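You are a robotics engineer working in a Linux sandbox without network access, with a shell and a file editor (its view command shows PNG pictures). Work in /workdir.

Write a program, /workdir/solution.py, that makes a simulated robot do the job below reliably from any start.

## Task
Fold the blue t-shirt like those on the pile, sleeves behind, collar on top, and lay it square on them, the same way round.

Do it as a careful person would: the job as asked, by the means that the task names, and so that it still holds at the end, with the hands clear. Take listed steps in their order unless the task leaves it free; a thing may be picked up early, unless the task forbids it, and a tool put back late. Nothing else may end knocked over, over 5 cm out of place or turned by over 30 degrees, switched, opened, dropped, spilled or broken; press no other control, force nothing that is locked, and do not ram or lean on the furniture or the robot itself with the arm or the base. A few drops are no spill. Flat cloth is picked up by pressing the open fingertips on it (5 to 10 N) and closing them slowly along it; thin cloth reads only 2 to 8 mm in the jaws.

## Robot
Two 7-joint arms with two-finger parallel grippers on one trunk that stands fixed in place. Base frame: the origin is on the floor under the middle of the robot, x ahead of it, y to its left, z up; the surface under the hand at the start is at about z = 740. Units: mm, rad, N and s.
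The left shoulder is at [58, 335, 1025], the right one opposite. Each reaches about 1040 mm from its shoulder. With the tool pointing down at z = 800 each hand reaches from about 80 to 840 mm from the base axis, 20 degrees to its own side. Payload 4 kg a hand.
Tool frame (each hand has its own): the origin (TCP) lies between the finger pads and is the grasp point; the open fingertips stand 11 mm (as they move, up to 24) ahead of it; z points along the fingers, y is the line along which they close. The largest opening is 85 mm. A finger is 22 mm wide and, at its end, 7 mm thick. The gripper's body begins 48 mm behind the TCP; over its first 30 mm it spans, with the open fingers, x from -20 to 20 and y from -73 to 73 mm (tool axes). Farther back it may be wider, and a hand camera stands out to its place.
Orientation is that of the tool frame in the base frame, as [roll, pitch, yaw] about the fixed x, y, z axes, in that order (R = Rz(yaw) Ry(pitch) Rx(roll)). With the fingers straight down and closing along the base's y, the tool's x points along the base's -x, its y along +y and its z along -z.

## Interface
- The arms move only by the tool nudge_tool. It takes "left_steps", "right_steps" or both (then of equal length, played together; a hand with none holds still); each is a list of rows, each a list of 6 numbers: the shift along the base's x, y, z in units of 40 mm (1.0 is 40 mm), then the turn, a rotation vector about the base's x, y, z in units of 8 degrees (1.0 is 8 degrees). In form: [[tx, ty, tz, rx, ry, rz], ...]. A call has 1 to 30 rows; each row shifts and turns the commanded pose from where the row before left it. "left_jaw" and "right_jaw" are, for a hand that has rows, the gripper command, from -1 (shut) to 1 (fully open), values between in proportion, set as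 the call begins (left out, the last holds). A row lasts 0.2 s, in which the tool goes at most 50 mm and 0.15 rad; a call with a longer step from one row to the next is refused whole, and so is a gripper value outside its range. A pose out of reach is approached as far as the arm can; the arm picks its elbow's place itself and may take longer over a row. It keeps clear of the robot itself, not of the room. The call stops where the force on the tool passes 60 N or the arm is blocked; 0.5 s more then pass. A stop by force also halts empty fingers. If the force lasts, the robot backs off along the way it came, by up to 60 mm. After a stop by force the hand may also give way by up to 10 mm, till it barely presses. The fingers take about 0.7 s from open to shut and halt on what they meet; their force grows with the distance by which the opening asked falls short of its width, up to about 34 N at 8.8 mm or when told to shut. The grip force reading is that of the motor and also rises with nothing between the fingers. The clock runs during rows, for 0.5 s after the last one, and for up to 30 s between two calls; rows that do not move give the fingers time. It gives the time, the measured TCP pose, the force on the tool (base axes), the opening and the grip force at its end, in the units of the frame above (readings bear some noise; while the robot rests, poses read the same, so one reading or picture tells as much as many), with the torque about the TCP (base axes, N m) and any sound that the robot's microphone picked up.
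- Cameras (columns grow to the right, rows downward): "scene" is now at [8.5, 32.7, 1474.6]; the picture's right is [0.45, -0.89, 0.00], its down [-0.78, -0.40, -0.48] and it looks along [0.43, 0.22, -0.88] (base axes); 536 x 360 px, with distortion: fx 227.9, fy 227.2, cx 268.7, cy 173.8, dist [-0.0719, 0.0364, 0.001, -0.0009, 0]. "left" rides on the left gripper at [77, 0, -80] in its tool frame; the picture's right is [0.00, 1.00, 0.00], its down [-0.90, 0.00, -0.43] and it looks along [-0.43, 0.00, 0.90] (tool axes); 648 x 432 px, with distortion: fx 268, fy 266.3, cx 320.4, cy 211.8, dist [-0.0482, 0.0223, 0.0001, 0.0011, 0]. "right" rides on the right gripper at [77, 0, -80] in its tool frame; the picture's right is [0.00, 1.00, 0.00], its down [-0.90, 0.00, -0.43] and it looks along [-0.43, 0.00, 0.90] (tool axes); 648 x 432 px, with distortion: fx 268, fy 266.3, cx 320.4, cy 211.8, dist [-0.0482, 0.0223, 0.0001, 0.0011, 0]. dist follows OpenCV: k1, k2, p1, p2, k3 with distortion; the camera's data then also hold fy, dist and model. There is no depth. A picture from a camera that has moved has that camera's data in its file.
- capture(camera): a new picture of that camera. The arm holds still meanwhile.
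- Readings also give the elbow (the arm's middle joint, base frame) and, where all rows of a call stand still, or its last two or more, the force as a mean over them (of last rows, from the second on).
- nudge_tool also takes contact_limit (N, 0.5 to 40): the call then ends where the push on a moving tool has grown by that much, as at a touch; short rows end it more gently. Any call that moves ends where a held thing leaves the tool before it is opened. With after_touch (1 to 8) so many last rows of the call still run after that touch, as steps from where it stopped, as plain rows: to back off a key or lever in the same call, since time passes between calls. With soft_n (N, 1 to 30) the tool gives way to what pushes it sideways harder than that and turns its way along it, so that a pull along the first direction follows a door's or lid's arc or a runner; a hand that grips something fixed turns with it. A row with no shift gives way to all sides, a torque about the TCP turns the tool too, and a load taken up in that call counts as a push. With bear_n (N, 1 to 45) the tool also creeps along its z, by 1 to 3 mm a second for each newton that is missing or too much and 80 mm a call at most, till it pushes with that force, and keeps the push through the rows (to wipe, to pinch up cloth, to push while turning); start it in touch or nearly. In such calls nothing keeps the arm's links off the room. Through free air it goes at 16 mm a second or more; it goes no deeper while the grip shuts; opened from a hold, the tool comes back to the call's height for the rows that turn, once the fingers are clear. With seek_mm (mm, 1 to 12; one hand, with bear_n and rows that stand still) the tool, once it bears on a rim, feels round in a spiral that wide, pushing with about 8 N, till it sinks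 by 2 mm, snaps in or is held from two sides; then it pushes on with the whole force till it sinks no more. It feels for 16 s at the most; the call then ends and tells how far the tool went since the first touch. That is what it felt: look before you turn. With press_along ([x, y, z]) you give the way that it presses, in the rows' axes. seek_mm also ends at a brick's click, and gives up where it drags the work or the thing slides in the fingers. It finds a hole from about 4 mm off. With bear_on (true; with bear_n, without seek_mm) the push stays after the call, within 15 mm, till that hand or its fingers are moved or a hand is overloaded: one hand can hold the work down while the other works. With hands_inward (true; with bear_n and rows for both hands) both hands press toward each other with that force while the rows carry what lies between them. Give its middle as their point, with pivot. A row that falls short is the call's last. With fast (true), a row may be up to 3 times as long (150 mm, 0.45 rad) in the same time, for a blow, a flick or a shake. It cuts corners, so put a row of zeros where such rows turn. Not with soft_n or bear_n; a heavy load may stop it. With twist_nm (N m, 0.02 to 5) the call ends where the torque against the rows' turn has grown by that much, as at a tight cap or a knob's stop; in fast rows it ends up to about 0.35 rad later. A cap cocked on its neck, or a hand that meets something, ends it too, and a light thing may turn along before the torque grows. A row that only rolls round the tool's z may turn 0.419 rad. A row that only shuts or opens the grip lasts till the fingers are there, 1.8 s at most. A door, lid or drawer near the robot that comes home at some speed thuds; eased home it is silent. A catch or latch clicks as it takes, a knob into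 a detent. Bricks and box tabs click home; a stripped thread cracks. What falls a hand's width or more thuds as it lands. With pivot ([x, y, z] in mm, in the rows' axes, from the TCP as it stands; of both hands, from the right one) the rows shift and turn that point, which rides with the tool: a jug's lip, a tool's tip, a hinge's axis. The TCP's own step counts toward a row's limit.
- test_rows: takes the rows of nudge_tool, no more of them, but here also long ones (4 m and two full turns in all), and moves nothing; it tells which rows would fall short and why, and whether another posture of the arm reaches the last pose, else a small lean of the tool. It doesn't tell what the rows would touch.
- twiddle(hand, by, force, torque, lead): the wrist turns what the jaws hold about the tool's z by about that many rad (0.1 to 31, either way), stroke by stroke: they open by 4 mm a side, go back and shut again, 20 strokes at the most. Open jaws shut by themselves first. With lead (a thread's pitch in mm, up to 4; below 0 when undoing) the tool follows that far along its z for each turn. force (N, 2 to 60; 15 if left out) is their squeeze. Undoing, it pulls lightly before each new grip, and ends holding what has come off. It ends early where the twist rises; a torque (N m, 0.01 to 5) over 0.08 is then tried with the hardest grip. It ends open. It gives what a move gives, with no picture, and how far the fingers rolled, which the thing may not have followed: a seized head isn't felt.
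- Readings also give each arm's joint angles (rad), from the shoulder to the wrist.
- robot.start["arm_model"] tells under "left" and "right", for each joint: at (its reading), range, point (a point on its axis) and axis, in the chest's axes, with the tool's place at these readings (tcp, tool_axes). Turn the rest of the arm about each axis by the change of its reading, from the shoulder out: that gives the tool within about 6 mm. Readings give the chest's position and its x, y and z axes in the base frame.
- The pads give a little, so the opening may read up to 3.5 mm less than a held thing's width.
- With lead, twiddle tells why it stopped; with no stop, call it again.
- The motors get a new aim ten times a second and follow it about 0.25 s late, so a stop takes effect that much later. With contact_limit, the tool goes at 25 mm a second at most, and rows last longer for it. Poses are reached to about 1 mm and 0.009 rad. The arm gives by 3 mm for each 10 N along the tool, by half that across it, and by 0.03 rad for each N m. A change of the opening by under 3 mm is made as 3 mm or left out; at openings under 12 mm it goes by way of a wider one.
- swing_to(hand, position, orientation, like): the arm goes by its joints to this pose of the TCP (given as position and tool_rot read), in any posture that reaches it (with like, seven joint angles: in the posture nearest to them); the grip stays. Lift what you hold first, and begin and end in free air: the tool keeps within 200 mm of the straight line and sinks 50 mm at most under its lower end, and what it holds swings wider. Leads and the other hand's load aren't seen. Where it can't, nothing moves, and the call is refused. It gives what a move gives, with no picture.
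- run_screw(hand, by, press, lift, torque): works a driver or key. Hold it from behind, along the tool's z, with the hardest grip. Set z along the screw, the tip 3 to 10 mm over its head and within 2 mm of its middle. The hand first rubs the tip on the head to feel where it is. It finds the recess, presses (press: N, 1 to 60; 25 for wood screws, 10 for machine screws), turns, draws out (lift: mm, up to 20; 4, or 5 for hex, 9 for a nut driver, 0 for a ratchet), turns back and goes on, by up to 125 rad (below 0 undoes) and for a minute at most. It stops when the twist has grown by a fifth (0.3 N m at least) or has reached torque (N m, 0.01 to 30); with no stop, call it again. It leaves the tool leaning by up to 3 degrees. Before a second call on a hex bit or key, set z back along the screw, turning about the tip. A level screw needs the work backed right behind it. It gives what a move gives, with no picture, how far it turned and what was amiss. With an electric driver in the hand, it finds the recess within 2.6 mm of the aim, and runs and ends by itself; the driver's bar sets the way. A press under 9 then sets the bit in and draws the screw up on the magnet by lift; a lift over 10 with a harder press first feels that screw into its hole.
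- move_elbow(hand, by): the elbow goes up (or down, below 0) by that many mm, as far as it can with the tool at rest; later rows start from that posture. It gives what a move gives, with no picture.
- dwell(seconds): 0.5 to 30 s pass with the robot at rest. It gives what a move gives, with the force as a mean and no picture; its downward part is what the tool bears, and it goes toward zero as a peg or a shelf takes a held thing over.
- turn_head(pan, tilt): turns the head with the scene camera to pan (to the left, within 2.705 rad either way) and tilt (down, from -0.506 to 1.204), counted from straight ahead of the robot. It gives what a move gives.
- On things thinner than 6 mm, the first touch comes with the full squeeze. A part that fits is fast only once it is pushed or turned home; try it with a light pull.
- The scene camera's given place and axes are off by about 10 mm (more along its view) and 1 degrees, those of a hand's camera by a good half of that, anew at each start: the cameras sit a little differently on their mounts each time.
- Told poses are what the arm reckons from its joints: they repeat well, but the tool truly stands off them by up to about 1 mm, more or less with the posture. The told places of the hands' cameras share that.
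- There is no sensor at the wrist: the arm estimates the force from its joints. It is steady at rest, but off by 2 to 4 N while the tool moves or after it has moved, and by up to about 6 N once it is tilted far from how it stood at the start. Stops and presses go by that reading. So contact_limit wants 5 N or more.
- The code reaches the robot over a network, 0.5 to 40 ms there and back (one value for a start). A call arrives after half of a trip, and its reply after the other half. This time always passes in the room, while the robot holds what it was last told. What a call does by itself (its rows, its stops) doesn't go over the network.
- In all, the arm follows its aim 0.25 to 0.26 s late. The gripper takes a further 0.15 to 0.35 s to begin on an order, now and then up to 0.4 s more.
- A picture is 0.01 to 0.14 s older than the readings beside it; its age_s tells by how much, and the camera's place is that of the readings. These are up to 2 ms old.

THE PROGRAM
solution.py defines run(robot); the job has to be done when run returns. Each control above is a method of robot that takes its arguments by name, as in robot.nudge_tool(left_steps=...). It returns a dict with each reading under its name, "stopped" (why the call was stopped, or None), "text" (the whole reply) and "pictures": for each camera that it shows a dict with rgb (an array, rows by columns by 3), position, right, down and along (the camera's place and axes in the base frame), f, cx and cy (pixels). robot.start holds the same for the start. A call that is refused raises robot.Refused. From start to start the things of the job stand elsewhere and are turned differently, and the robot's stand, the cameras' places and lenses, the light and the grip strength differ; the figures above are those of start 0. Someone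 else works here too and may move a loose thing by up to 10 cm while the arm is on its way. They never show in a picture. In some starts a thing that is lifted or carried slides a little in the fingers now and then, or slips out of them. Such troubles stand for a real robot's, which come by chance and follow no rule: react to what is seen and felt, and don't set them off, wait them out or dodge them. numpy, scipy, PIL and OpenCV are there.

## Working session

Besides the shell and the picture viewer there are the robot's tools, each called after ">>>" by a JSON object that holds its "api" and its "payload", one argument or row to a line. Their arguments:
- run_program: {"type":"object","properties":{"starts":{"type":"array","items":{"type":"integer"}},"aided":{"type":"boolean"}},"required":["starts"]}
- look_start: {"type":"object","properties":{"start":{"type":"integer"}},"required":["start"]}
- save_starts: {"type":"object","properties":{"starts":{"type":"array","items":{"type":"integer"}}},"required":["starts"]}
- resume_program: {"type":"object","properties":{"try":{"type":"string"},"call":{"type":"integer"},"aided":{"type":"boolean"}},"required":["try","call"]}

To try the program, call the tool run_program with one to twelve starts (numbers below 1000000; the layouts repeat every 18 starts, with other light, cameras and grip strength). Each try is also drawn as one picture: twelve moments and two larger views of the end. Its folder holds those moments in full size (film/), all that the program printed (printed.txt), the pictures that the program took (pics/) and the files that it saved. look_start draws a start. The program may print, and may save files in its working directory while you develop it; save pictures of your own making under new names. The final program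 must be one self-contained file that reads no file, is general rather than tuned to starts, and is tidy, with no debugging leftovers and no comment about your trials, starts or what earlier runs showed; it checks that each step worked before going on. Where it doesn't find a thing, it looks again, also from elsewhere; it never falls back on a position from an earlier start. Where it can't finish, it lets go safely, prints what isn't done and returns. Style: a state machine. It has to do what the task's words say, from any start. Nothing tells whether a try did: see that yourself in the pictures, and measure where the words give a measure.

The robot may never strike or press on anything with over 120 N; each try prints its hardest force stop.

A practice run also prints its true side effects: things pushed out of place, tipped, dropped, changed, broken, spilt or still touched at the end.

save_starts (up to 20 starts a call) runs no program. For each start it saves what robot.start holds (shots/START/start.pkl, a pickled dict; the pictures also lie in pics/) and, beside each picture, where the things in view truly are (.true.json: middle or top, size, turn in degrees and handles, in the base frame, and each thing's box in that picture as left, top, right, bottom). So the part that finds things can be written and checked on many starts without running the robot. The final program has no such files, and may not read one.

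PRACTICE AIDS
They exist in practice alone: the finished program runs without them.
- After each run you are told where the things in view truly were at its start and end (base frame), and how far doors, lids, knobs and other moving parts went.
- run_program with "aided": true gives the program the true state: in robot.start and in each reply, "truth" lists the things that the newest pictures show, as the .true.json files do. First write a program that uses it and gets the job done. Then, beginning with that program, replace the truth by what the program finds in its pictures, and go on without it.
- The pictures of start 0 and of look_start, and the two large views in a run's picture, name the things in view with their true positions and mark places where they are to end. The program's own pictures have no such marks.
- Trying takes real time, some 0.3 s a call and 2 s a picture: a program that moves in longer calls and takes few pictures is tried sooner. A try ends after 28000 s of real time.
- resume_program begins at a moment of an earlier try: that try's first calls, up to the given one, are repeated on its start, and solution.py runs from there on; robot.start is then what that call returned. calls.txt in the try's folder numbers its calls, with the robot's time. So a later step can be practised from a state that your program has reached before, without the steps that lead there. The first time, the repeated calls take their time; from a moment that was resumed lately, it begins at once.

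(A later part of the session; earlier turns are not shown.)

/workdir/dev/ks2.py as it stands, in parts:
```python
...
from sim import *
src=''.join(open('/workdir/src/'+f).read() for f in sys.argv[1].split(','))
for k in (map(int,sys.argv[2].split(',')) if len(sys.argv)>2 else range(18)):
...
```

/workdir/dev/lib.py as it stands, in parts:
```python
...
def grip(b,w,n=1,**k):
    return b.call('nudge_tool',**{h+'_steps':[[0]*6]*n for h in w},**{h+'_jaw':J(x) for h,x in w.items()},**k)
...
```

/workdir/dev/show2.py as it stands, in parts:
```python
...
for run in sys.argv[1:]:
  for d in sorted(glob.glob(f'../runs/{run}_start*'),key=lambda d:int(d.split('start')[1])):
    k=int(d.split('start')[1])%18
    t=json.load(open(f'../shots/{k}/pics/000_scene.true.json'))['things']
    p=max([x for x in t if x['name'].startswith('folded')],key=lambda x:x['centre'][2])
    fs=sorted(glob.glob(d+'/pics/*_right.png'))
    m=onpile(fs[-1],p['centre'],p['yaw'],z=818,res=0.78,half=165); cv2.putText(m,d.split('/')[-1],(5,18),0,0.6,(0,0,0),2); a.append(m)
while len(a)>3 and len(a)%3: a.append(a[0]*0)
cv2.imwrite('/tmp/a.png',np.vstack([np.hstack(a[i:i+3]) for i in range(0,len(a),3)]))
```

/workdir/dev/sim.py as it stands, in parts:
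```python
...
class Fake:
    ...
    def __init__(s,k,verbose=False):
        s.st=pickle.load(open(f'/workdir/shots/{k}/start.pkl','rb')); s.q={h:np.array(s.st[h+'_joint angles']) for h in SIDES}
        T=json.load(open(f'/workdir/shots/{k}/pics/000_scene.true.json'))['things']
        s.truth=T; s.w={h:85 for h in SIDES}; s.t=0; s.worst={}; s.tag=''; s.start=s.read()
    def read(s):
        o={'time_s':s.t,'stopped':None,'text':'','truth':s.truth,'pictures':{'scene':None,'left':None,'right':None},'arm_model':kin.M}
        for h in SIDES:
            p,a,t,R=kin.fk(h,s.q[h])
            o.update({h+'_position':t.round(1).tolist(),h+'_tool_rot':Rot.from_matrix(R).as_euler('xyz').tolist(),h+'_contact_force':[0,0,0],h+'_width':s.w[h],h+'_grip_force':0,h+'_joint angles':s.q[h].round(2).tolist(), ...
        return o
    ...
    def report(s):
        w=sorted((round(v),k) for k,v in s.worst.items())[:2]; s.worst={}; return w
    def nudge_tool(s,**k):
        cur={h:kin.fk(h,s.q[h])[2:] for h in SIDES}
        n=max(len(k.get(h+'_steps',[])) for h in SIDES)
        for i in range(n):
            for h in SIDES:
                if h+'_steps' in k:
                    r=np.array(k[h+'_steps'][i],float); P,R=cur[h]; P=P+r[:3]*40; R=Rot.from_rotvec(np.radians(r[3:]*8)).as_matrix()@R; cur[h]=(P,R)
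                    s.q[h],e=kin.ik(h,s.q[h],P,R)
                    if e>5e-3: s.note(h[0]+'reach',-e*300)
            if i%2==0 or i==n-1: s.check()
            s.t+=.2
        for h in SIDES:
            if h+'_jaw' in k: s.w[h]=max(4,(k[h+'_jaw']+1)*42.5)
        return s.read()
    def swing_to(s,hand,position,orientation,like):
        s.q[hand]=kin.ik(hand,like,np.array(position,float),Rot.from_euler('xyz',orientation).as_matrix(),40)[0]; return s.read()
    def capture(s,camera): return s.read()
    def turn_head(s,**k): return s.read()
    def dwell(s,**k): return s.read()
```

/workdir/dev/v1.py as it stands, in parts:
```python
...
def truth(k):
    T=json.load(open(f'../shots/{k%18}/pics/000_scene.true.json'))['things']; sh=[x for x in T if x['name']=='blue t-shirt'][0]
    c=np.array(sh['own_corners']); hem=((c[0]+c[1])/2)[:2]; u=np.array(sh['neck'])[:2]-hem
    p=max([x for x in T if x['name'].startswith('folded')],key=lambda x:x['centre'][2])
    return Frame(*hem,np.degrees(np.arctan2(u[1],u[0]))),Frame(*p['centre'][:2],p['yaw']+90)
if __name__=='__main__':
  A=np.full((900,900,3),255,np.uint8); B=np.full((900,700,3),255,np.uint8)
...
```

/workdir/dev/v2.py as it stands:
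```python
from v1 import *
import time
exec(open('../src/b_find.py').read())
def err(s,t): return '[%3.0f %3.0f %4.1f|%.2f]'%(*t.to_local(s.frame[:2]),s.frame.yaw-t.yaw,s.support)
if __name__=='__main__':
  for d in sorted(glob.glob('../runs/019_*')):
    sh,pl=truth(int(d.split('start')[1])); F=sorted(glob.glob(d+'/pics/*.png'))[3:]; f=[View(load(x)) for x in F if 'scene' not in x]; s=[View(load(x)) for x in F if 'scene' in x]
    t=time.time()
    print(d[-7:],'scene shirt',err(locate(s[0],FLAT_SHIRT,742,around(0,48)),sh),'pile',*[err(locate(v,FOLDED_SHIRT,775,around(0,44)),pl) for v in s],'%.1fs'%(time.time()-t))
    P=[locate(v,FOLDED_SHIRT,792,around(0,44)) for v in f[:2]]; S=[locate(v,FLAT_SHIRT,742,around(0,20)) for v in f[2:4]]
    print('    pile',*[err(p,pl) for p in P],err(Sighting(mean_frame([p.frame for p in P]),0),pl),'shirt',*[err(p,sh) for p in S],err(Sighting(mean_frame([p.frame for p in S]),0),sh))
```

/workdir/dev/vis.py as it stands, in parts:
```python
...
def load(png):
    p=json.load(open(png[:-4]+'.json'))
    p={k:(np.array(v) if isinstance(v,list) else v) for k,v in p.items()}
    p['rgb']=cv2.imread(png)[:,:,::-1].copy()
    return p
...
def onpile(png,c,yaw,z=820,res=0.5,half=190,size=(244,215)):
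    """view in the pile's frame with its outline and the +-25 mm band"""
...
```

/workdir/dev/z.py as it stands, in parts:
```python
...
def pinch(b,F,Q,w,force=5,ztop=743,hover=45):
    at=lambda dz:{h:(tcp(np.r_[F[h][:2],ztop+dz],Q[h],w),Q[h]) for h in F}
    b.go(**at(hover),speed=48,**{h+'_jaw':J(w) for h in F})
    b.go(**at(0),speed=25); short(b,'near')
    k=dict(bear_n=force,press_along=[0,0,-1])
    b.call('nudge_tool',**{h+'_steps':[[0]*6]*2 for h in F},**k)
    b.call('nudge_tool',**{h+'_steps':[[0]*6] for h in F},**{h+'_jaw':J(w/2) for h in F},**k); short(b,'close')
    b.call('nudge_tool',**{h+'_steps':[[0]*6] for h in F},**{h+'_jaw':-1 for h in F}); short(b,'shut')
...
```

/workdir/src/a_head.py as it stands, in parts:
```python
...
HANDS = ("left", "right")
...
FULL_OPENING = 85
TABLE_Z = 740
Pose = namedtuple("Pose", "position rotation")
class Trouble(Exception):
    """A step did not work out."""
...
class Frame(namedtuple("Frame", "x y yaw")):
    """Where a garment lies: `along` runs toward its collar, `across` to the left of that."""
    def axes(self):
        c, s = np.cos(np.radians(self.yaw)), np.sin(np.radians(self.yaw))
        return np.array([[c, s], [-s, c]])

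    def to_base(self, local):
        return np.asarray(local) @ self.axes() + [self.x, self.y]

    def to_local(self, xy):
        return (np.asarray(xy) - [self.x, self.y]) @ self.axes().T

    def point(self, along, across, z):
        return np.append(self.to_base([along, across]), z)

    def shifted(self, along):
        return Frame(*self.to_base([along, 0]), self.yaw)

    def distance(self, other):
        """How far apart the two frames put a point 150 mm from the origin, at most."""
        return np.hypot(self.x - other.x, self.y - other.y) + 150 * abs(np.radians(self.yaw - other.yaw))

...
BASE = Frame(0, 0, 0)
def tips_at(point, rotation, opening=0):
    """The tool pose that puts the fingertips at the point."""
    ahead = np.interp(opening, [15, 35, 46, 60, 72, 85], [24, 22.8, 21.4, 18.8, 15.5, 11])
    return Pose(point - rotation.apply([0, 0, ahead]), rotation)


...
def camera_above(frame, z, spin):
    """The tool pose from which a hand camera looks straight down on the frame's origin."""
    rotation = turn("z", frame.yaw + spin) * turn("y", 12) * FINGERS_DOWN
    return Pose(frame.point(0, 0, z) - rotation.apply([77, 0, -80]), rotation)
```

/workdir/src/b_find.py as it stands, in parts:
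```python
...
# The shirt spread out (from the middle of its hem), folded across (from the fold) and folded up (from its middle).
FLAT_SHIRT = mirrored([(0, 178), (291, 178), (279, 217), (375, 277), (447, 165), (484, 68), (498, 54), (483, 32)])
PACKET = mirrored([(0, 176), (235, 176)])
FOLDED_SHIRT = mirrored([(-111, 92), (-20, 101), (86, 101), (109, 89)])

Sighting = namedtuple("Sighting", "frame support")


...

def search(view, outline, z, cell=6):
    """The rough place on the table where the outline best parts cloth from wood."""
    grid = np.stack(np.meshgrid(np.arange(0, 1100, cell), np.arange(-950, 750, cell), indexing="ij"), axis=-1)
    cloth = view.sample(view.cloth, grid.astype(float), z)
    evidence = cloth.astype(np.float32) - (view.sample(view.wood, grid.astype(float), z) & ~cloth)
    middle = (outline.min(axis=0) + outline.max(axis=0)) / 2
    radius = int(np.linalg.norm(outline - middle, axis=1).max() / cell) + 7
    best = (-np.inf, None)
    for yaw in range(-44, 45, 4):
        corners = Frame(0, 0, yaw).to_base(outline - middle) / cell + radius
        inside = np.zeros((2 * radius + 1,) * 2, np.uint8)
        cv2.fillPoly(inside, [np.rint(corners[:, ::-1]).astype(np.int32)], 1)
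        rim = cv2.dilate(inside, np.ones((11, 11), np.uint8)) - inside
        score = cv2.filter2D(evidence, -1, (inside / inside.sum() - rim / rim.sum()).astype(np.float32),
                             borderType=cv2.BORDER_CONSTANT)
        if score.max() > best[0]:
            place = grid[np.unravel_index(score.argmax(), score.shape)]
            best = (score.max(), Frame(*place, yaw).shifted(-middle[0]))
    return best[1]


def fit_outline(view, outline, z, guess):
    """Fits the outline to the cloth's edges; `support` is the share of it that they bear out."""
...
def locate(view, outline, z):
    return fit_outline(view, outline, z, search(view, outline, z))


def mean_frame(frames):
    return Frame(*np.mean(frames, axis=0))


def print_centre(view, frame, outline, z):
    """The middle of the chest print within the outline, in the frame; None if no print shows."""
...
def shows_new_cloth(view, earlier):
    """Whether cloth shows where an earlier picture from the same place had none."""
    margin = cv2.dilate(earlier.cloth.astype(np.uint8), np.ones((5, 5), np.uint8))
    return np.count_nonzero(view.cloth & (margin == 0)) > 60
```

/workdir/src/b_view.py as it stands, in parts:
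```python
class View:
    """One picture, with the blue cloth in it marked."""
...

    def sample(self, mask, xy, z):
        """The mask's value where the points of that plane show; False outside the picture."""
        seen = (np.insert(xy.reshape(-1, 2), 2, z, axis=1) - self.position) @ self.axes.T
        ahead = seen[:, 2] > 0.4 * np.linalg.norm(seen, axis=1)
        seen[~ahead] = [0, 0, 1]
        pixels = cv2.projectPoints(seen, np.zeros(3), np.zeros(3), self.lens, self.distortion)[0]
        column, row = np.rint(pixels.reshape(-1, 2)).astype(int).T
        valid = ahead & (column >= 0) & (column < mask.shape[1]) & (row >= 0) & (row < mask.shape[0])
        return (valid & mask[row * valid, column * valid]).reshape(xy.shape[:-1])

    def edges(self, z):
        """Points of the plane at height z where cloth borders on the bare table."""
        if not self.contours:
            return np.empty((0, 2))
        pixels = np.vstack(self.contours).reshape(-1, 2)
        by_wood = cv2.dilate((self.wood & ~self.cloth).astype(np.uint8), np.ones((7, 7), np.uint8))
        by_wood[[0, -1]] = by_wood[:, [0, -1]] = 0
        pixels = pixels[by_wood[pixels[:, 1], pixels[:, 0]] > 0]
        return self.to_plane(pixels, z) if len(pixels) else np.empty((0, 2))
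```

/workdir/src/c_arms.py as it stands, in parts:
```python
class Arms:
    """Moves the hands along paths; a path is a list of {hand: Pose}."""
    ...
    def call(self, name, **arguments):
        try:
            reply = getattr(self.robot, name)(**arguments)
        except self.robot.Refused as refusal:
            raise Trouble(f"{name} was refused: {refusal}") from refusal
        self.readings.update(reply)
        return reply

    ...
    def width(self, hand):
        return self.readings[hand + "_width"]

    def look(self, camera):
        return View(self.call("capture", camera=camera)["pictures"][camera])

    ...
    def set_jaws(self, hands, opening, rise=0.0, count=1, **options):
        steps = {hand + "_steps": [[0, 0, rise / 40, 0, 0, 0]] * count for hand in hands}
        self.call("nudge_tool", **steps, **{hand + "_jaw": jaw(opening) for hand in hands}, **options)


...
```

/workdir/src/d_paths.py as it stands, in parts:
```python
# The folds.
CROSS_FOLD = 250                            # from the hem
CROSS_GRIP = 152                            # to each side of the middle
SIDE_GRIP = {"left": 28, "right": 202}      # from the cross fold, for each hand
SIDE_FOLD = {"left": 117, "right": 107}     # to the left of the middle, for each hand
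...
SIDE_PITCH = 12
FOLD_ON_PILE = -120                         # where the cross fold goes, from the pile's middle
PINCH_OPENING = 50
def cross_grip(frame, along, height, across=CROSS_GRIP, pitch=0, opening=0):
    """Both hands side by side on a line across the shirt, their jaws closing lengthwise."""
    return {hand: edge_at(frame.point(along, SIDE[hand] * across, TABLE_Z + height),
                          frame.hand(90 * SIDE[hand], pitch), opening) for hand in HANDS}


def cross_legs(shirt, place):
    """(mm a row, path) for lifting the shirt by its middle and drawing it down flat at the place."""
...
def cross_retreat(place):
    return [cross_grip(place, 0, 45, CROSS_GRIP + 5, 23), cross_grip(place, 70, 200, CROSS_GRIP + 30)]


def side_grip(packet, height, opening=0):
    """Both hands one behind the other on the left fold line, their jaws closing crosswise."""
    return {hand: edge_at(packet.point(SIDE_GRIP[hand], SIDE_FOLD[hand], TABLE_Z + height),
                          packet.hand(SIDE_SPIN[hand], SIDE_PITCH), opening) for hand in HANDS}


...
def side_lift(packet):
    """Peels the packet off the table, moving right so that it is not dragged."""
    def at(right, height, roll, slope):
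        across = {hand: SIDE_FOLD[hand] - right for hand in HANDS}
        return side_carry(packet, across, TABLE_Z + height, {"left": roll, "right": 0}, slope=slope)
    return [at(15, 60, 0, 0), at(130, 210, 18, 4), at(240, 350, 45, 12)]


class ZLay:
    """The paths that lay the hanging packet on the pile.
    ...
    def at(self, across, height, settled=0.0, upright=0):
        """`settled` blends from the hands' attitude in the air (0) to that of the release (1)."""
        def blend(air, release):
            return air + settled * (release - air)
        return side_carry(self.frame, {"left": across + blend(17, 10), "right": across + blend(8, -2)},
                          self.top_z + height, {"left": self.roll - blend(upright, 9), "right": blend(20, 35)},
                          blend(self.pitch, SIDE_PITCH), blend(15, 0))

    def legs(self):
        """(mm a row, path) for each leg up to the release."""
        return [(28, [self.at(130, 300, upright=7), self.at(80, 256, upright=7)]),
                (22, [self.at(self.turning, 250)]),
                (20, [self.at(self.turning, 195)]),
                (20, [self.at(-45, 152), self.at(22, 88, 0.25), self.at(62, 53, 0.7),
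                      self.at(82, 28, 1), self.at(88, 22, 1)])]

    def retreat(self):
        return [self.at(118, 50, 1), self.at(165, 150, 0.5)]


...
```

```bash
cd /workdir/src; cat > e_job.py <<'E'
# Where the hands wait, out of the scene camera's way, and the arms' joint angles there (rad).
# The left elbow stands far out, so that its wrist can lean to the right without winding up.
PARKED = {"left": (Pose(np.array([470.0, 440.0, 970.0]), BASE.hand(45)), [-0.95, 1.15, -1.75, 1.7, 1.15, 1.75, 1.7]),
          "right": (Pose(np.array([580.0, -330.0, 1100.0]), BASE.hand(-60)), [-0.15, 0.53, -0.31, 1.0, 0.15, 1.63, 2.0])}
HEAD_POSES_RAD = [(-0.2, 1.05), (-0.5, 1.0), (0.15, 1.0)]
CLOTH_Z = TABLE_Z + 2
ATTEMPTS = 5


class Job:
    """The state machine: each state does one step, checks it and returns the next state."""

    def __init__(self, robot):
        self.arms = Arms(robot)
        self.visits = {}
        self.scene = None             # the scene picture of the last survey
        self.pile_in_scene = None     # the pile as that picture places it
        self.pile = None              # the pile as the hand camera places it
        self.pile_top = None
        self.shirt = None
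        self.packet = None            # the shirt once it is folded across
        self.lay = None
        self.left_to_do = "the shirt is not folded"

    def run(self):
        state = self.survey
        while state:
            try:
                self.visits[state] = self.visits.get(state, 0) + 1
                if self.visits[state] > (2 * ATTEMPTS if state == self.survey else ATTEMPTS):
                    raise Trouble(f"too many attempts at {state.__name__}")
                state = state()
            except Trouble as trouble:
                state = self.give_up(trouble)

    # States.

    def survey(self):
        """Finds the pile and the shirt with the scene camera."""
        self.park()
        for pan, tilt in HEAD_POSES_RAD:
            self.arms.call("turn_head", pan=pan, tilt=tilt)
            self.scene = self.arms.look("scene")
            pile = locate(self.scene, FOLDED_SHIRT, TABLE_Z + 35)
            shirt = locate(self.scene, PACKET if self.packet else FLAT_SHIRT, CLOTH_Z)
            if pile.support > 0.5 and shirt.support > 0.5:
                break
        else:
            raise Trouble("the pile or the shirt is not to be seen")
        if self.packet:
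            self.packet = shirt.frame
        else:
            self.shirt = shirt.frame
        if self.pile and pile.frame.distance(self.pile_in_scene) > 8:
            self.pile = None
        self.pile_in_scene = pile.frame
        return self.next_grip() if self.pile else self.measure_pile

    def measure_pile(self):
        """Looks at the pile from above, twice and turned half round, which cancels the camera's offset."""
        rough = self.pile_in_scene
        self.arms.follow([{"right": camera_above(rough, TABLE_Z + 410, -90)}], opening=FULL_OPENING)
        rough = locate(self.arms.look("right"), FOLDED_SHIRT, TABLE_Z + 50)
        if rough.support < 0.6:
            return self.survey
        self.pile_top = self.pile_top or self.feel_height(rough.frame)
        frames = []
        for spins in ([-90], [-180, -270]):
            self.arms.follow([{"right": camera_above(rough.frame, self.pile_top + 350, spin)} for spin in spins],
                             opening=FULL_OPENING)
            view = self.arms.look("right")
            sighting = fit_outline(view, FOLDED_SHIRT, self.pile_top - 10, rough.frame)
            if sighting.support < 0.7:
                return self.survey
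            chest = print_centre(view, sighting.frame, FOLDED_SHIRT, self.pile_top)
            if chest is not None and chest[0] > -15:
                raise Trouble("the pile's collar does not point away from the robot")
            frames.append(sighting.frame)
        if frames[0].distance(frames[1]) > 45:
            return self.survey
        self.pile = mean_frame(frames)
        self.park()
        return self.next_grip()

    def grip_across(self):
        """Pinches the flat shirt on the line of the cross fold."""
        self.arms.follow([cross_grip(self.shirt, CROSS_FOLD, 200)], opening=FULL_OPENING)
        halves = [fit_outline(self.arms.look(hand), FLAT_SHIRT, CLOTH_Z, self.shirt) for hand in HANDS]
        if min(half.support for half in halves) < 0.33:
            return self.survey
        self.shirt = mean_frame([half.frame for half in halves])
        held = self.pinch(lambda height: cross_grip(self.shirt, CROSS_FOLD, height + 3, opening=PINCH_OPENING))
        return self.fold_across if held else self.survey

    def fold_across(self):
        """Lifts the shirt, so that it hangs double, and lays it down beside the pile, front up."""
        place = Frame(392, np.clip(self.pile.y + 425, 70, 120), -22)
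        for step, path in cross_legs(self.shirt, place):
            self.carry(path, step)
        self.arms.set_jaws(HANDS, 35, rise=0.2)
        self.arms.follow(cross_retreat(place), 40)
        self.packet = place
        self.left_to_do = "the shirt's sides are not folded, and it is not on the pile"
        return self.survey

    def grip_side(self):
        """Pinches all layers of the packet on the line of the left fold."""
        self.arms.follow([{"right": camera_above(self.packet.shifted(120), TABLE_Z + 380, 180)}], opening=FULL_OPENING)
        packet = measure_packet(self.arms.look("right"), self.packet)
        if packet is None:
            return self.survey
        self.packet = packet
        self.arms.follow([side_grip(packet, 120)])
        held = self.pinch(lambda height: side_grip(packet, height + 6, PINCH_OPENING))
        return self.lay_on_pile if held else self.survey

    def lay_on_pile(self):
        """Lifts the packet and lays it on the pile with both sides turned under."""
        self.carry(side_lift(self.packet), 30)
        self.follow_pile()
        lay = ZLay(self.pile, self.pile_top)
        for step, path in lay.legs():
            self.carry(path, step)
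        self.arms.set_jaws(HANDS, 30, rise=4)
        self.left_to_do = "the shirt is on the pile, but not smoothed and checked"
        self.arms.follow(lay.retreat(), 35)
        self.arms.follow([{"left": Pose(np.array([470.0, 220.0, 970.0]), BASE.hand(20, roll=10))}])
        return self.pat

    def pat(self):
        """Presses down the thick near edge, where the folds cross."""
        rotation = self.pile.hand(-90)
        for across in (-80, -30):
            spot = [{"right": tips_at(self.pile.point(-105, across, self.pile_top + height), rotation)}
                    for height in (85, 8)]
            self.arms.follow(spot[:1], opening=0)
            self.arms.follow(spot[1:], 25)
            self.arms.follow(spot[:1], 40)
        return self.inspect

    def inspect(self):
        """Checks from above that the shirt lies square on the pile, front up."""
        self.arms.follow([{"right": camera_above(self.pile, self.pile_top + 350, -90)}], opening=FULL_OPENING)
        view = self.arms.look("right")
        self.park()
        return None

    def give_up(self, trouble):
        print(f"Not done: {self.left_to_do}; {trouble}.")

    # Steps that the states share.

    def next_grip(self):
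        return self.grip_side if self.packet else self.grip_across

    def park(self):
        for hand, (pose, joints) in PARKED.items():
            if np.abs(np.subtract(self.arms.readings[hand + "_joint angles"], joints)).max() > 0.2:
                self.arms.call("swing_to", hand=hand, position=pose.position.tolist(),
                               orientation=pose.rotation.as_euler("xyz").tolist(), like=joints)

    def feel_height(self, pile):
        """The height of the pile's top, by a light touch."""
        self.arms.follow([{"right": tips_at(pile.point(0, 0, TABLE_Z + 120), pile.hand(-90))}], opening=0)
        reply = self.arms.call("nudge_tool", right_steps=[[0, 0, -5 / 40, 0, 0, 0]] * 22, contact_limit=8)
        if not reply["stopped"]:
            raise Trouble("no pile was felt where it was seen")
        return self.arms.pose("right").position[2] - 22

    def pinch(self, grip):
        """Pinches the cloth with both hands; `grip` gives their poses at a height over it.

        Returns False, with the hands open and raised, if things have been moved or a hand is empty.
        """
        self.arms.follow([grip(45)], opening=PINCH_OPENING)
        if not shows_new_cloth(self.arms.look("scene"), self.scene):
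            self.arms.follow([grip(0)], 25)
            press = {"bear_n": 5, "press_along": [0, 0, -1]}
            self.arms.set_jaws(HANDS, PINCH_OPENING, count=2, **press)
            self.arms.set_jaws(HANDS, PINCH_OPENING / 2, **press)
            self.arms.set_jaws(HANDS, 0)
            if self.holding():
                return True
            self.arms.set_jaws(HANDS, PINCH_OPENING, rise=3)
        self.arms.follow([grip(130)])
        return False

    def holding(self):
        return all(self.arms.width(hand) > 1.2 for hand in HANDS)

    def carry(self, path, step):
        self.arms.follow(path, step)
        if not self.holding():
            raise Trouble("the cloth slipped out of a hand")

    def follow_pile(self):
        """Allows for the pile having been moved since the last survey."""
        now = locate(self.arms.look("scene"), FOLDED_SHIRT, TABLE_Z + 35)
        if now.support > 0.6 and now.frame.distance(self.pile_in_scene) > 20:
            self.pile = Frame(*(np.add(self.pile, now.frame) - self.pile_in_scene))
            self.pile_in_scene = now.frame


def run(robot):
    Job(robot).run()
E
cat >> b_find.py <<'E'
def measure_packet(view, guess):
    """The packet's frame: its fold from the near edge, its middle from the print.  None if it is not there."""
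    sighting = fit_outline(view, PACKET, TABLE_Z + 6, guess)
    points = sighting.frame.to_local(view.edges(TABLE_Z + 6))
    fold = points[(np.abs(points[:, 0]) < 25) & (np.abs(points[:, 1]) < 135)]
    chest = print_centre(view, sighting.frame, PACKET, TABLE_Z + 6)
    if sighting.support < 0.4 or len(fold) < 50 or chest is None:
        return None
    slope, offset = np.polyfit(fold[:, 1] - chest[1], fold[:, 0], 1)
    return Frame(*sighting.frame.to_base([offset, chest[1]]), sighting.frame.yaw - np.degrees(np.arctan(slope)))


E
cat > x_dev.py <<'E'


# ---- development only
import time as _t
_T0=_t.time()
def _f(fr): return '(%.0f %.0f %.1f)'%tuple(fr) if fr is not None else 'None'
def _truth(job):
    T=job.arms.readings.get('truth') or []
    sh=[x for x in T if x['name']=='blue t-shirt']; p=[x for x in T if x['name'].startswith('folded')]
    if p: p=max(p,key=lambda x:x['centre'][2]); job.tp=Frame(*p['centre'][:2],p['yaw']+90) if p['centre'][2]>785 else job.tp
    return sh[0] if sh else None
def _brief(job,tag,fr,z0):
    job.arms.look('scene'); t=_truth(job)
    if not t: return
    fr=fr or job.tp
    f=lambda p:[*np.round(fr.to_local(p[:2])).astype(int).tolist(),int(p[2]-z0)]
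    C=sorted((f(p) for p in t['corners']),key=lambda p:np.arctan2(p[1],p[0]-(120 if z0<800 else 0)))
    print(tag,'top',t['top_z']-z0,'C',C,'own',[f(p) for p in t['own_corners']],'neck',f(t['neck']))
def _wrap(name,after):
    fn=getattr(Job,name)
    def g(self,*a,**k):
        r=fn(self,*a,**k); after(self,r); return r
    g.__name__=name; setattr(Job,name,g)
def _say(name):
    def f(job,r): print('%s>%s t=%.0f real=%.0f w=%s'%(name,getattr(r,'__name__',r),job.arms.readings['time_s'],_t.time()-_T0,[job.arms.width(h) for h in HANDS]))
    return f
for _n in ('grip_across','grip_side','inspect'): _wrap(_n,_say(_n))
_wrap('survey',lambda j,r:print('survey>',r.__name__,_f(j.packet or j.shirt),_f(j.pile_in_scene)))
_wrap('measure_pile',lambda j,r:print('pile>',r.__name__,_f(j.pile),j.pile_top))
_wrap('grip_across',lambda j,r:print('shirt',_f(j.shirt)))
_wrap('grip_side',lambda j,r:_brief(j,'packet'+_f(j.packet),j.packet,740))
_wrap('lay_on_pile',lambda j,r:_brief(j,'laid',None,802))
_wrap('inspect',lambda j,r:_brief(j,'end',None,802))
E
cat > mk.sh <<'E'
#!/bin/bash
cd /workdir/src; cat a_head.py b_view.py b_find.py c_arms.py d_paths.py e_job.py "$@" > ../solution.py
E
chmod +x mk.sh; cd ../dev; cat > ks3.py <<'E'
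"""Runs the real Job on the kinematic stand-in, with the truth in place of the pictures."""
import sys
from sim import *
from v1 import truth
src=''.join(open('/workdir/src/'+f).read() for f in 'a_head.py b_view.py b_find.py c_arms.py d_paths.py e_job.py'.split())
def one(k,dp=(0,0,0),ds=(0,0,0),lim=20):
    ns={}; exec(src,ns); r=Fake(k); F=ns['Frame']; S=ns['Sighting']; sh,pl=truth(k); sh=F(*np.add(sh,ds)); pl=F(*np.add(pl,dp)); job=ns['Job'](r); out=[]
    def loc(v,o,z,g=None): return S(pl if o is ns['FOLDED_SHIRT'] else sh if o is ns['FLAT_SHIRT'] else job.packet,1)
    ns.update(View=lambda p:None,locate=loc,fit_outline=loc,print_centre=lambda *a:None,shows_new_cloth=lambda *a:False,measure_packet=lambda v,g:g,judge=lambda *a:[])
    fh=job.feel_height; job.feel_height=lambda p:(job.arms.follow([{'right':ns['tips_at'](p.point(0,0,802),p.hand(-90))}]),802)[1]
    fo=job.arms.follow; n=[0]
    def follow(*a,**kw):
        fo(*a,**kw); n[0]+=1; w=r.report()
        if w[0][0]<lim: out.append('%s#%d:%s=%d'%(sys._getframe(1).f_code.co_name,n[0],r.pair if w[0][1]=='gap' else w[0][1],w[0][0]))
    job.arms.follow=follow; job.run(); return ' '.join(out)
if __name__=='__main__':
    from multiprocessing import Pool
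    with Pool(2) as p:
        for k,o in enumerate(p.map(one,range(18))): print(k,o)
E
python3 ks3.py
```

```text
0 
1 
2 
3 
4 
5 
6 
7 
8 carry#19:l5=16
9 
10 
11 
12 
13 
14 
15 
16 lay_on_pile#21:l5=3 pat#22:l5=3 pat#23:r4=-4 pat#24:l5=3 pat#25:l5=3 pat#26:l5=3 pat#27:l5=3 inspect#28:l5=3
17 
```

```bash
cd /workdir/src; python3 - <<'E'
s=open('e_job.py').read()
s=s.replace("""        self.arms.follow([{"left": Pose(np.array([470.0, 220.0, 970.0]), BASE.hand(20, roll=10))}])
""","""        self.park(["left"])
""").replace("rotation = self.pile.hand(-90)","rotation = self.pile.hand(-90, pitch=-12)")
s=s.replace("""    def park(self):
        for hand, (pose, joints) in PARKED.items():
""","""    def park(self, hands=HANDS):
        for hand in hands:
            pose, joints = PARKED[hand]
""")
open('e_job.py','w').write(s)
E
./mk.sh x_dev.py; cd ../dev; python3 ks3.py | grep '#'
```

```text
8 carry#19:l5=16
```

>>> {"api": "run_program", "payload": {
  "starts": [24,34,23],
  "aided": true
}}

```text
start 24: the program ran to its end; ended at 140 s after 67 calls; force stops 0; side effects: none; picture: runs/020_start24/film.png
truly, at the start (base frame, mm): blue t-shirt middle [471.0, 8.0, 742.0], its own corners (two of the hem, then the upper outer ends) [[202.0, 177.0, 742.0], [221.0, -188.0, 743.0], [612.0, -260.0, 743.0], [584.0, 288.0, 743.0]], the middle of its top edge [695.0, 19.0, 742.0], 100% lying open; folded blue t-shirt middle [493.0, -512.0, 792.0], turned -65.0 degrees; folded blue t-shirt middle [499.0, -518.0, 771.0], turned -64.0 degrees; folded blue t-shirt middle [502.0, -510.0, 750.0], turned -67.0 degrees
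truly, at the end (base frame, mm): blue t-shirt middle [488.0, -509.0, 813.0], its own corners (two of the hem, then the upper outer ends) [[574.0, -410.0, 804.0], [607.0, -491.0, 803.0], [497.0, -452.0, 803.0], [517.0, -521.0, 809.0]], the middle of its top edge [606.0, -469.0, 811.0], 30% lying open; folded blue t-shirt middle [493.0, -512.0, 792.0], turned -65.0 degrees; folded blue t-shirt middle [499.0, -518.0, 771.0], turned -64.0 degrees; folded blue t-shirt middle [502.0, -510.0, 750.0], turned -67.0 degrees
survey> measure_pile (226 1 3.0) (451 -464 22.3)
pile> grip_across (493 -513 24.4) 802.5
grip_across>fold_across t=46 real=178 w=[4.4, 3.6]
shirt (208 -8 3.1)
survey> measure_pile (410 86 -22.7) (459 -469 21.2)
pile> grip_side (493 -514 24.5) 802.5
grip_side>lay_on_pile t=103 real=413 w=[7.5, 7.2]
packet(384 83 -21.8) top 29.0 C [[0, -159, 16], [231, -163, 2], [233, 156, 2], [63, 205, 7]] own [[233, 156, 2], [231, -163, 2], [111, -197, 1], [128, 183, 1]] neck [239, 15, 7]
laid top 36.0 C [[-119, -95, 18], [114, -106, 5], [120, 103, 20], [-111, 109, 35]] own [[117, 58, 2], [112, -29, 1], [29, 53, 1], [18, -18, 7]] neck [121, -8, 9]
inspect>None t=140 real=672 w=[30.4, 85.2]
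end top 34.0 C [[-120, -96, 6], [113, -107, 5], [120, 103, 20], [-111, 109, 34]] own [[117, 58, 2], [112, -29, 1], [29, 53, 1], [18, -18, 7]] neck [121, -9, 9]

start 34: the program ran to its end; ended at 120 s after 60 calls; force stops 0; side effects: none; picture: runs/020_start34/film.png
truly, at the start (base frame, mm): blue t-shirt middle [469.0, 108.0, 742.0], its own corners (two of the hem, then the upper outer ends) [[224.0, 310.0, 742.0], [196.0, -53.0, 743.0], [574.0, -175.0, 743.0], [617.0, 372.0, 743.0]], the middle of its top edge [692.0, 91.0, 742.0], 100% lying open; folded blue t-shirt middle [387.0, -291.0, 792.0], turned -103.0 degrees; folded blue t-shirt middle [387.0, -306.0, 771.0], turned -102.0 degrees; folded blue t-shirt middle [394.0, -299.0, 750.0], turned -105.0 degrees
truly, at the end (base frame, mm): blue t-shirt middle [387.0, -283.0, 813.0], its own corners (two of the hem, then the upper outer ends) [[514.0, -271.0, 804.0], [505.0, -360.0, 798.0], [446.0, -252.0, 803.0], [388.0, -312.0, 811.0]], the middle of its top edge [497.0, -311.0, 809.0], 29% lying open; folded blue t-shirt middle [387.0, -291.0, 792.0], turned -103.0 degrees; folded blue t-shirt middle [387.0, -306.0, 771.0], turned -102.0 degrees; folded blue t-shirt middle [394.0, -299.0, 750.0], turned -105.0 degrees; cap carton middle [785.0, -470.0, 785.0], turned -94.0 degrees
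survey> measure_pile (220 139 -4.1) (382 -274 -14.2)
pile> grip_across (386 -292 -14.4) 801.2
grip_across>fold_across t=47 real=190 w=[4.3, 4.0]
shirt (211 124 -4.4)
survey> grip_side (393 106 -22.9) (382 -274 -14.1)
grip_side>lay_on_pile t=87 real=400 w=[7.9, 6.5]
packet(394 130 -23.1) top 31.0 C [[33, -199, 3], [244, -151, 11], [226, 152, 18], [41, 200, 3]] own [[217, 152, 9], [244, -147, 2], [110, -194, 1], [111, 186, 1]] neck [227, 24, 14]
laid top 42.0 C [[-113, -75, 35], [126, -102, 5], [127, 104, 5], [-112, 113, 25]] own [[119, 48, 2], [130, -41, -3], [49, 51, 1], [6, -20, 9]] neck [112, 5, 7]
inspect>None t=120 real=629 w=[29.5, 85.2]
end top 37.0 C [[-104, -87, 18], [127, -101, 15], [127, 104, 5], [-112, 112, 26]] own [[119, 48, 2], [130, -41, -4], [49, 51, 1], [6, -20, 9]] neck [112, 5, 7]

start 23: the program ran to its end; ended at 123 s after 60 calls; force stops 0; side effects: none; picture: runs/020_start23/film.png
truly, at the start (base frame, mm): blue t-shirt middle [501.0, -20.0, 742.0], its own corners (two of the hem, then the upper outer ends) [[243.0, 164.0, 742.0], [240.0, -200.0, 743.0], [626.0, -295.0, 743.0], [630.0, 254.0, 743.0]], the middle of its top edge [725.0, -21.0, 742.0], 100% lying open; folded blue t-shirt middle [505.0, -531.0, 792.0], turned -110.0 degrees; folded blue t-shirt middle [505.0, -541.0, 771.0], turned -109.0 degrees; folded blue t-shirt middle [512.0, -535.0, 750.0], turned -112.0 degrees
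truly, at the end (base frame, mm): blue t-shirt middle [499.0, -524.0, 813.0], its own corners (two of the hem, then the upper outer ends) [[618.0, -512.0, 804.0], [601.0, -591.0, 804.0], [549.0, -489.0, 803.0], [501.0, -550.0, 814.0]], the middle of its top edge [613.0, -572.0, 812.0], 29% lying open; folded blue t-shirt middle [505.0, -531.0, 792.0], turned -110.0 degrees; folded blue t-shirt middle [505.0, -541.0, 771.0], turned -109.0 degrees; folded blue t-shirt middle [512.0, -535.0, 750.0], turned -112.0 degrees
survey> measure_pile (258 -16 -0.9) (483 -509 -21.7)
pile> grip_across (504 -533 -21.0) 802.3
grip_across>fold_across t=50 real=182 w=[6.4, 4.8]
shirt (237 -18 -0.4)
survey> grip_side (413 78 -23.8) (481 -506 -21.7)
grip_side>lay_on_pile t=89 real=404 w=[6.0, 6.8]
packet(393 87 -24.5) top 31.0 C [[7, -168, 18], [236, -163, 2], [223, 160, 2], [35, 190, 9]] own [[223, 160, 2], [236, -163, 2], [117, -208, 1], [109, 191, 1]] neck [235, 18, 8]
laid top 39.0 C [[-116, -97, 31], [111, -102, 14], [95, 109, 20], [-119, 106, 31]] own [[100, 57, 2], [111, -24, 2], [28, 55, 1], [3, -19, 12]] neck [115, -1, 10]
inspect>None t=123 real=663 w=[30.0, 85.2]
end top 35.0 C [[-116, -101, 16], [111, -103, 13], [96, 108, 20], [-119, 106, 32]] own [[100, 57, 2], [111, -24, 2], [27, 55, 1], [3, -19, 12]] neck [116, -2, 10]
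```

```bash
cd /workdir/dev; cat > show3.py <<'E'
"""final top view on the pile's outline, and the packet's top view, for the given runs"""
import sys,glob,re
from vis import *
a=[];b=[]
args=[x for x in sys.argv[1:] if x!='p']
for run in args:
  for d in sorted(glob.glob(f'../runs/{run}_start*' if '_' not in run else f'../runs/{run}'),key=lambda d:int(d.split('start')[1])):
    k=int(d.split('start')[1])%18
    t=json.load(open(f'../shots/{k}/pics/000_scene.true.json'))['things']
    p=max([x for x in t if x['name'].startswith('folded')],key=lambda x:x['centre'][2])
    fs=sorted(glob.glob(d+'/pics/*_right.png'))
    m=onpile(fs[-1],p['centre'],p['yaw'],z=818,res=0.78,half=165); cv2.putText(m,d.split('/')[-1],(5,18),0,0.6,(0,0,0),2); a.append(m)
    if 'p' in sys.argv:
        im=cv2.imread(fs[-2])[:300,110:534]; b.append(np.clip(im*(150/np.percentile(im[...,0],80)),0,255).astype(np.uint8))
while len(a)>3 and len(a)%3:
    a.append(a[0]*0)
    if b: b.append(b[0]*0)
cv2.imwrite('/tmp/a.png',np.vstack([np.hstack(x[i:i+3]) for i in range(0,len(a),3) for x in ((a,b) if b else (a,))]))
E
python3 show3.py 020 p
```

```text
(no output)
```

View /tmp/a.png

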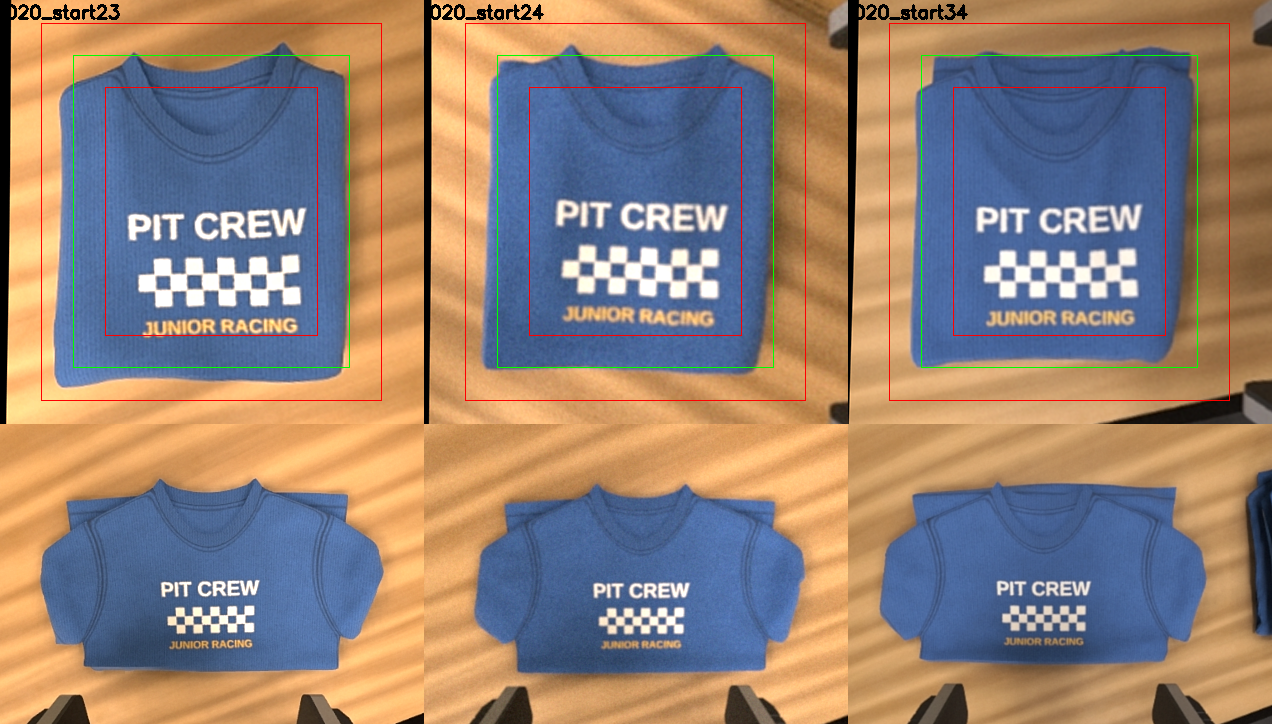

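```bash
cd /workdir/src; python3 - <<'E'
s=open('b_view.py').read()
a=s.index("    def sample("); b=s.index("    def edges(")
s=s[:a]+'''    def sample(self, image, grid, z):
        """The image's values where a grid of points on that plane shows; 0 outside the picture."""
        seen = (np.insert(grid.reshape(-1, 2), 2, z, axis=1) - self.position) @ self.axes.T
        ahead = seen[:, 2] > 0.4 * np.linalg.norm(seen, axis=1)
        seen[~ahead] = [0, 0, 1]
        pixels = cv2.projectPoints(seen, np.zeros(3), np.zeros(3), self.lens, self.distortion)[0]
        pixels[~ahead] = -10
        return cv2.remap(image.astype(np.float32), pixels.reshape(grid.shape).astype(np.float32), None,
                         cv2.INTER_LINEAR)

'''+s[b:]
open('b_view.py','w').write(s)
s=open('b_find.py').read()
a=s.index("    grid = np.stack(np.meshgrid(np.arange(0, 1100"); b=s.index("    middle = (outline.min")
s=s[:a]+'''    grid = make_grid(np.arange(0, 1100, cell), np.arange(-950, 750, cell))
    evidence = view.sample(np.where(view.cloth, 1, -1 * view.wood), grid, z)
'''+s[b:]
s=s.replace('''def search(view''','''def make_grid(xs, ys):
    return np.stack(np.meshgrid(xs, ys, indexing="ij"), axis=-1).astype(float)


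def search(view''')
s+='''def track_pile(view, earlier, frame, z, cell=3):
    """Where the pile that an earlier picture from the same place showed at `frame` is now; None if unclear."""
    half, roam = 141, 135
    reach = np.arange(-half - roam, half + roam + 1, cell)
    now = view.sample(view.blue, make_grid(reach, reach) + [frame.x, frame.y], z)
    window = make_grid(*[np.arange(-half, half + 1, cell)] * 2)
    best = (0.55, None)
    for angle in range(-30, 31, 2):
        before = earlier.sample(earlier.blue, Frame(frame.x, frame.y, -angle).to_base(window), z)
        score = cv2.matchTemplate(now, before, cv2.TM_CCOEFF_NORMED)
        if score.max() > best[0]:
            shift = np.array(np.unravel_index(score.argmax(), score.shape)) * cell - roam
            best = (score.max(), Frame(*np.add(frame, [*shift, angle])))
    return best[1]


def faults_on_pile(view, pile, z):
    """What is wrong with the topmost shirt, seen from above; `pile` is where that camera sees the pile."""
    grid = make_grid(*[np.arange(-171, 172, 3)] * 2)
    covered = view.sample(view.cloth, pile.to_base(grid), z) > 0.5
    if not covered.any():
        return ["nothing is to be seen on the pile"]
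    low, high = grid[covered].min(axis=0), grid[covered].max(axis=0)
    faults = []
    if np.abs([low + PILE_SIZE / 2, high - PILE_SIZE / 2, high - low - PILE_SIZE]).max() > 25:
        faults.append("its edges are over 25 mm off the pile's")
    if covered.sum() * 9 < 0.82 * np.prod(high - low):
        faults.append("it is not square")
    chest = print_centre(view, pile, FOLDED_SHIRT, z)
    if chest is None or abs(chest[1]) > 25 or chest[0] > 0:
        faults.append("its front does not show in the middle")
    return faults


'''
s=s.replace("\nSighting = namedtuple","PILE_SIZE = np.array([244, 215])\n\nSighting = namedtuple")
open('b_find.py','w').write(s)
s=open('d_paths.py').read()
s=s.replace("CROSS_FOLD = 250 ","CROSS_FOLD = 247 ").replace("FOLD_ON_PILE = -120","FOLD_ON_PILE = -123").replace("blend(17, 10)","blend(11, 10)").replace("blend(8, -2)","blend(4, 0)").replace('"right": 202}','"right": 204}')
open('d_paths.py','w').write(s)
E
cd ../dev; cat > v4.py <<'E'
from v2 import *
for d in sorted(glob.glob('../runs/020_*'))+sorted(glob.glob('../runs/019_*')):
    sh,pl=truth(int(d.split('start')[1])); F=sorted(glob.glob(d+'/pics/*.png'))[3:]; s=[View(load(x)) for x in F if 'scene' in x]
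    p=locate(s[0],FOLDED_SHIRT,775).frame; t=time.time()
    r=[track_pile(v,s[0],p,800) for v in s[1:]]
    print(d[-11:],[None if x is None else np.round(np.subtract(x,p)).astype(int).tolist() for x in r],'%.2f'%((time.time()-t)/len(r)))
    if '020' in d:
        R=[View(load(x)) for x in F if 'right' in x]; f=fit_outline(R[1],FOLDED_SHIRT,792,pl).frame; print('   ',faults_on_pile(R[-1],f,818))
E
python3 v4.py
```

```text
020_start23 [[0, 0, 0], [0, 0, 0], [0, 0, 0], [0, 0, 0], [0, 0, 0], None, [24, -24, 8]] 0.15
    []
020_start24 [[0, 0, 0], [0, 0, 0], [3, -3, -2], [3, -3, -2], [0, 0, 0], [24, -15, 2], [24, -15, 2]] 0.16
    []
020_start34 [[0, 0, 0], [0, 0, 0], None, None, [0, 0, 0], [21, -9, 4], [21, -9, 4]] 0.18
    []
019_start19 [[0, 0, 0], [0, 0, 0]] 0.12
019_start23 [[0, 0, 0], [0, 0, 0]] 0.15
019_start24 [[0, 0, 0], [0, 0, 0]] 0.13
019_start25 [[0, 0, 0], [0, 0, 0]] 0.12
019_start34 [[0, 0, 0], [0, 0, 0]] 0.12
019_start35 [[0, 0, 0], [0, 0, 0]] 0.12
```

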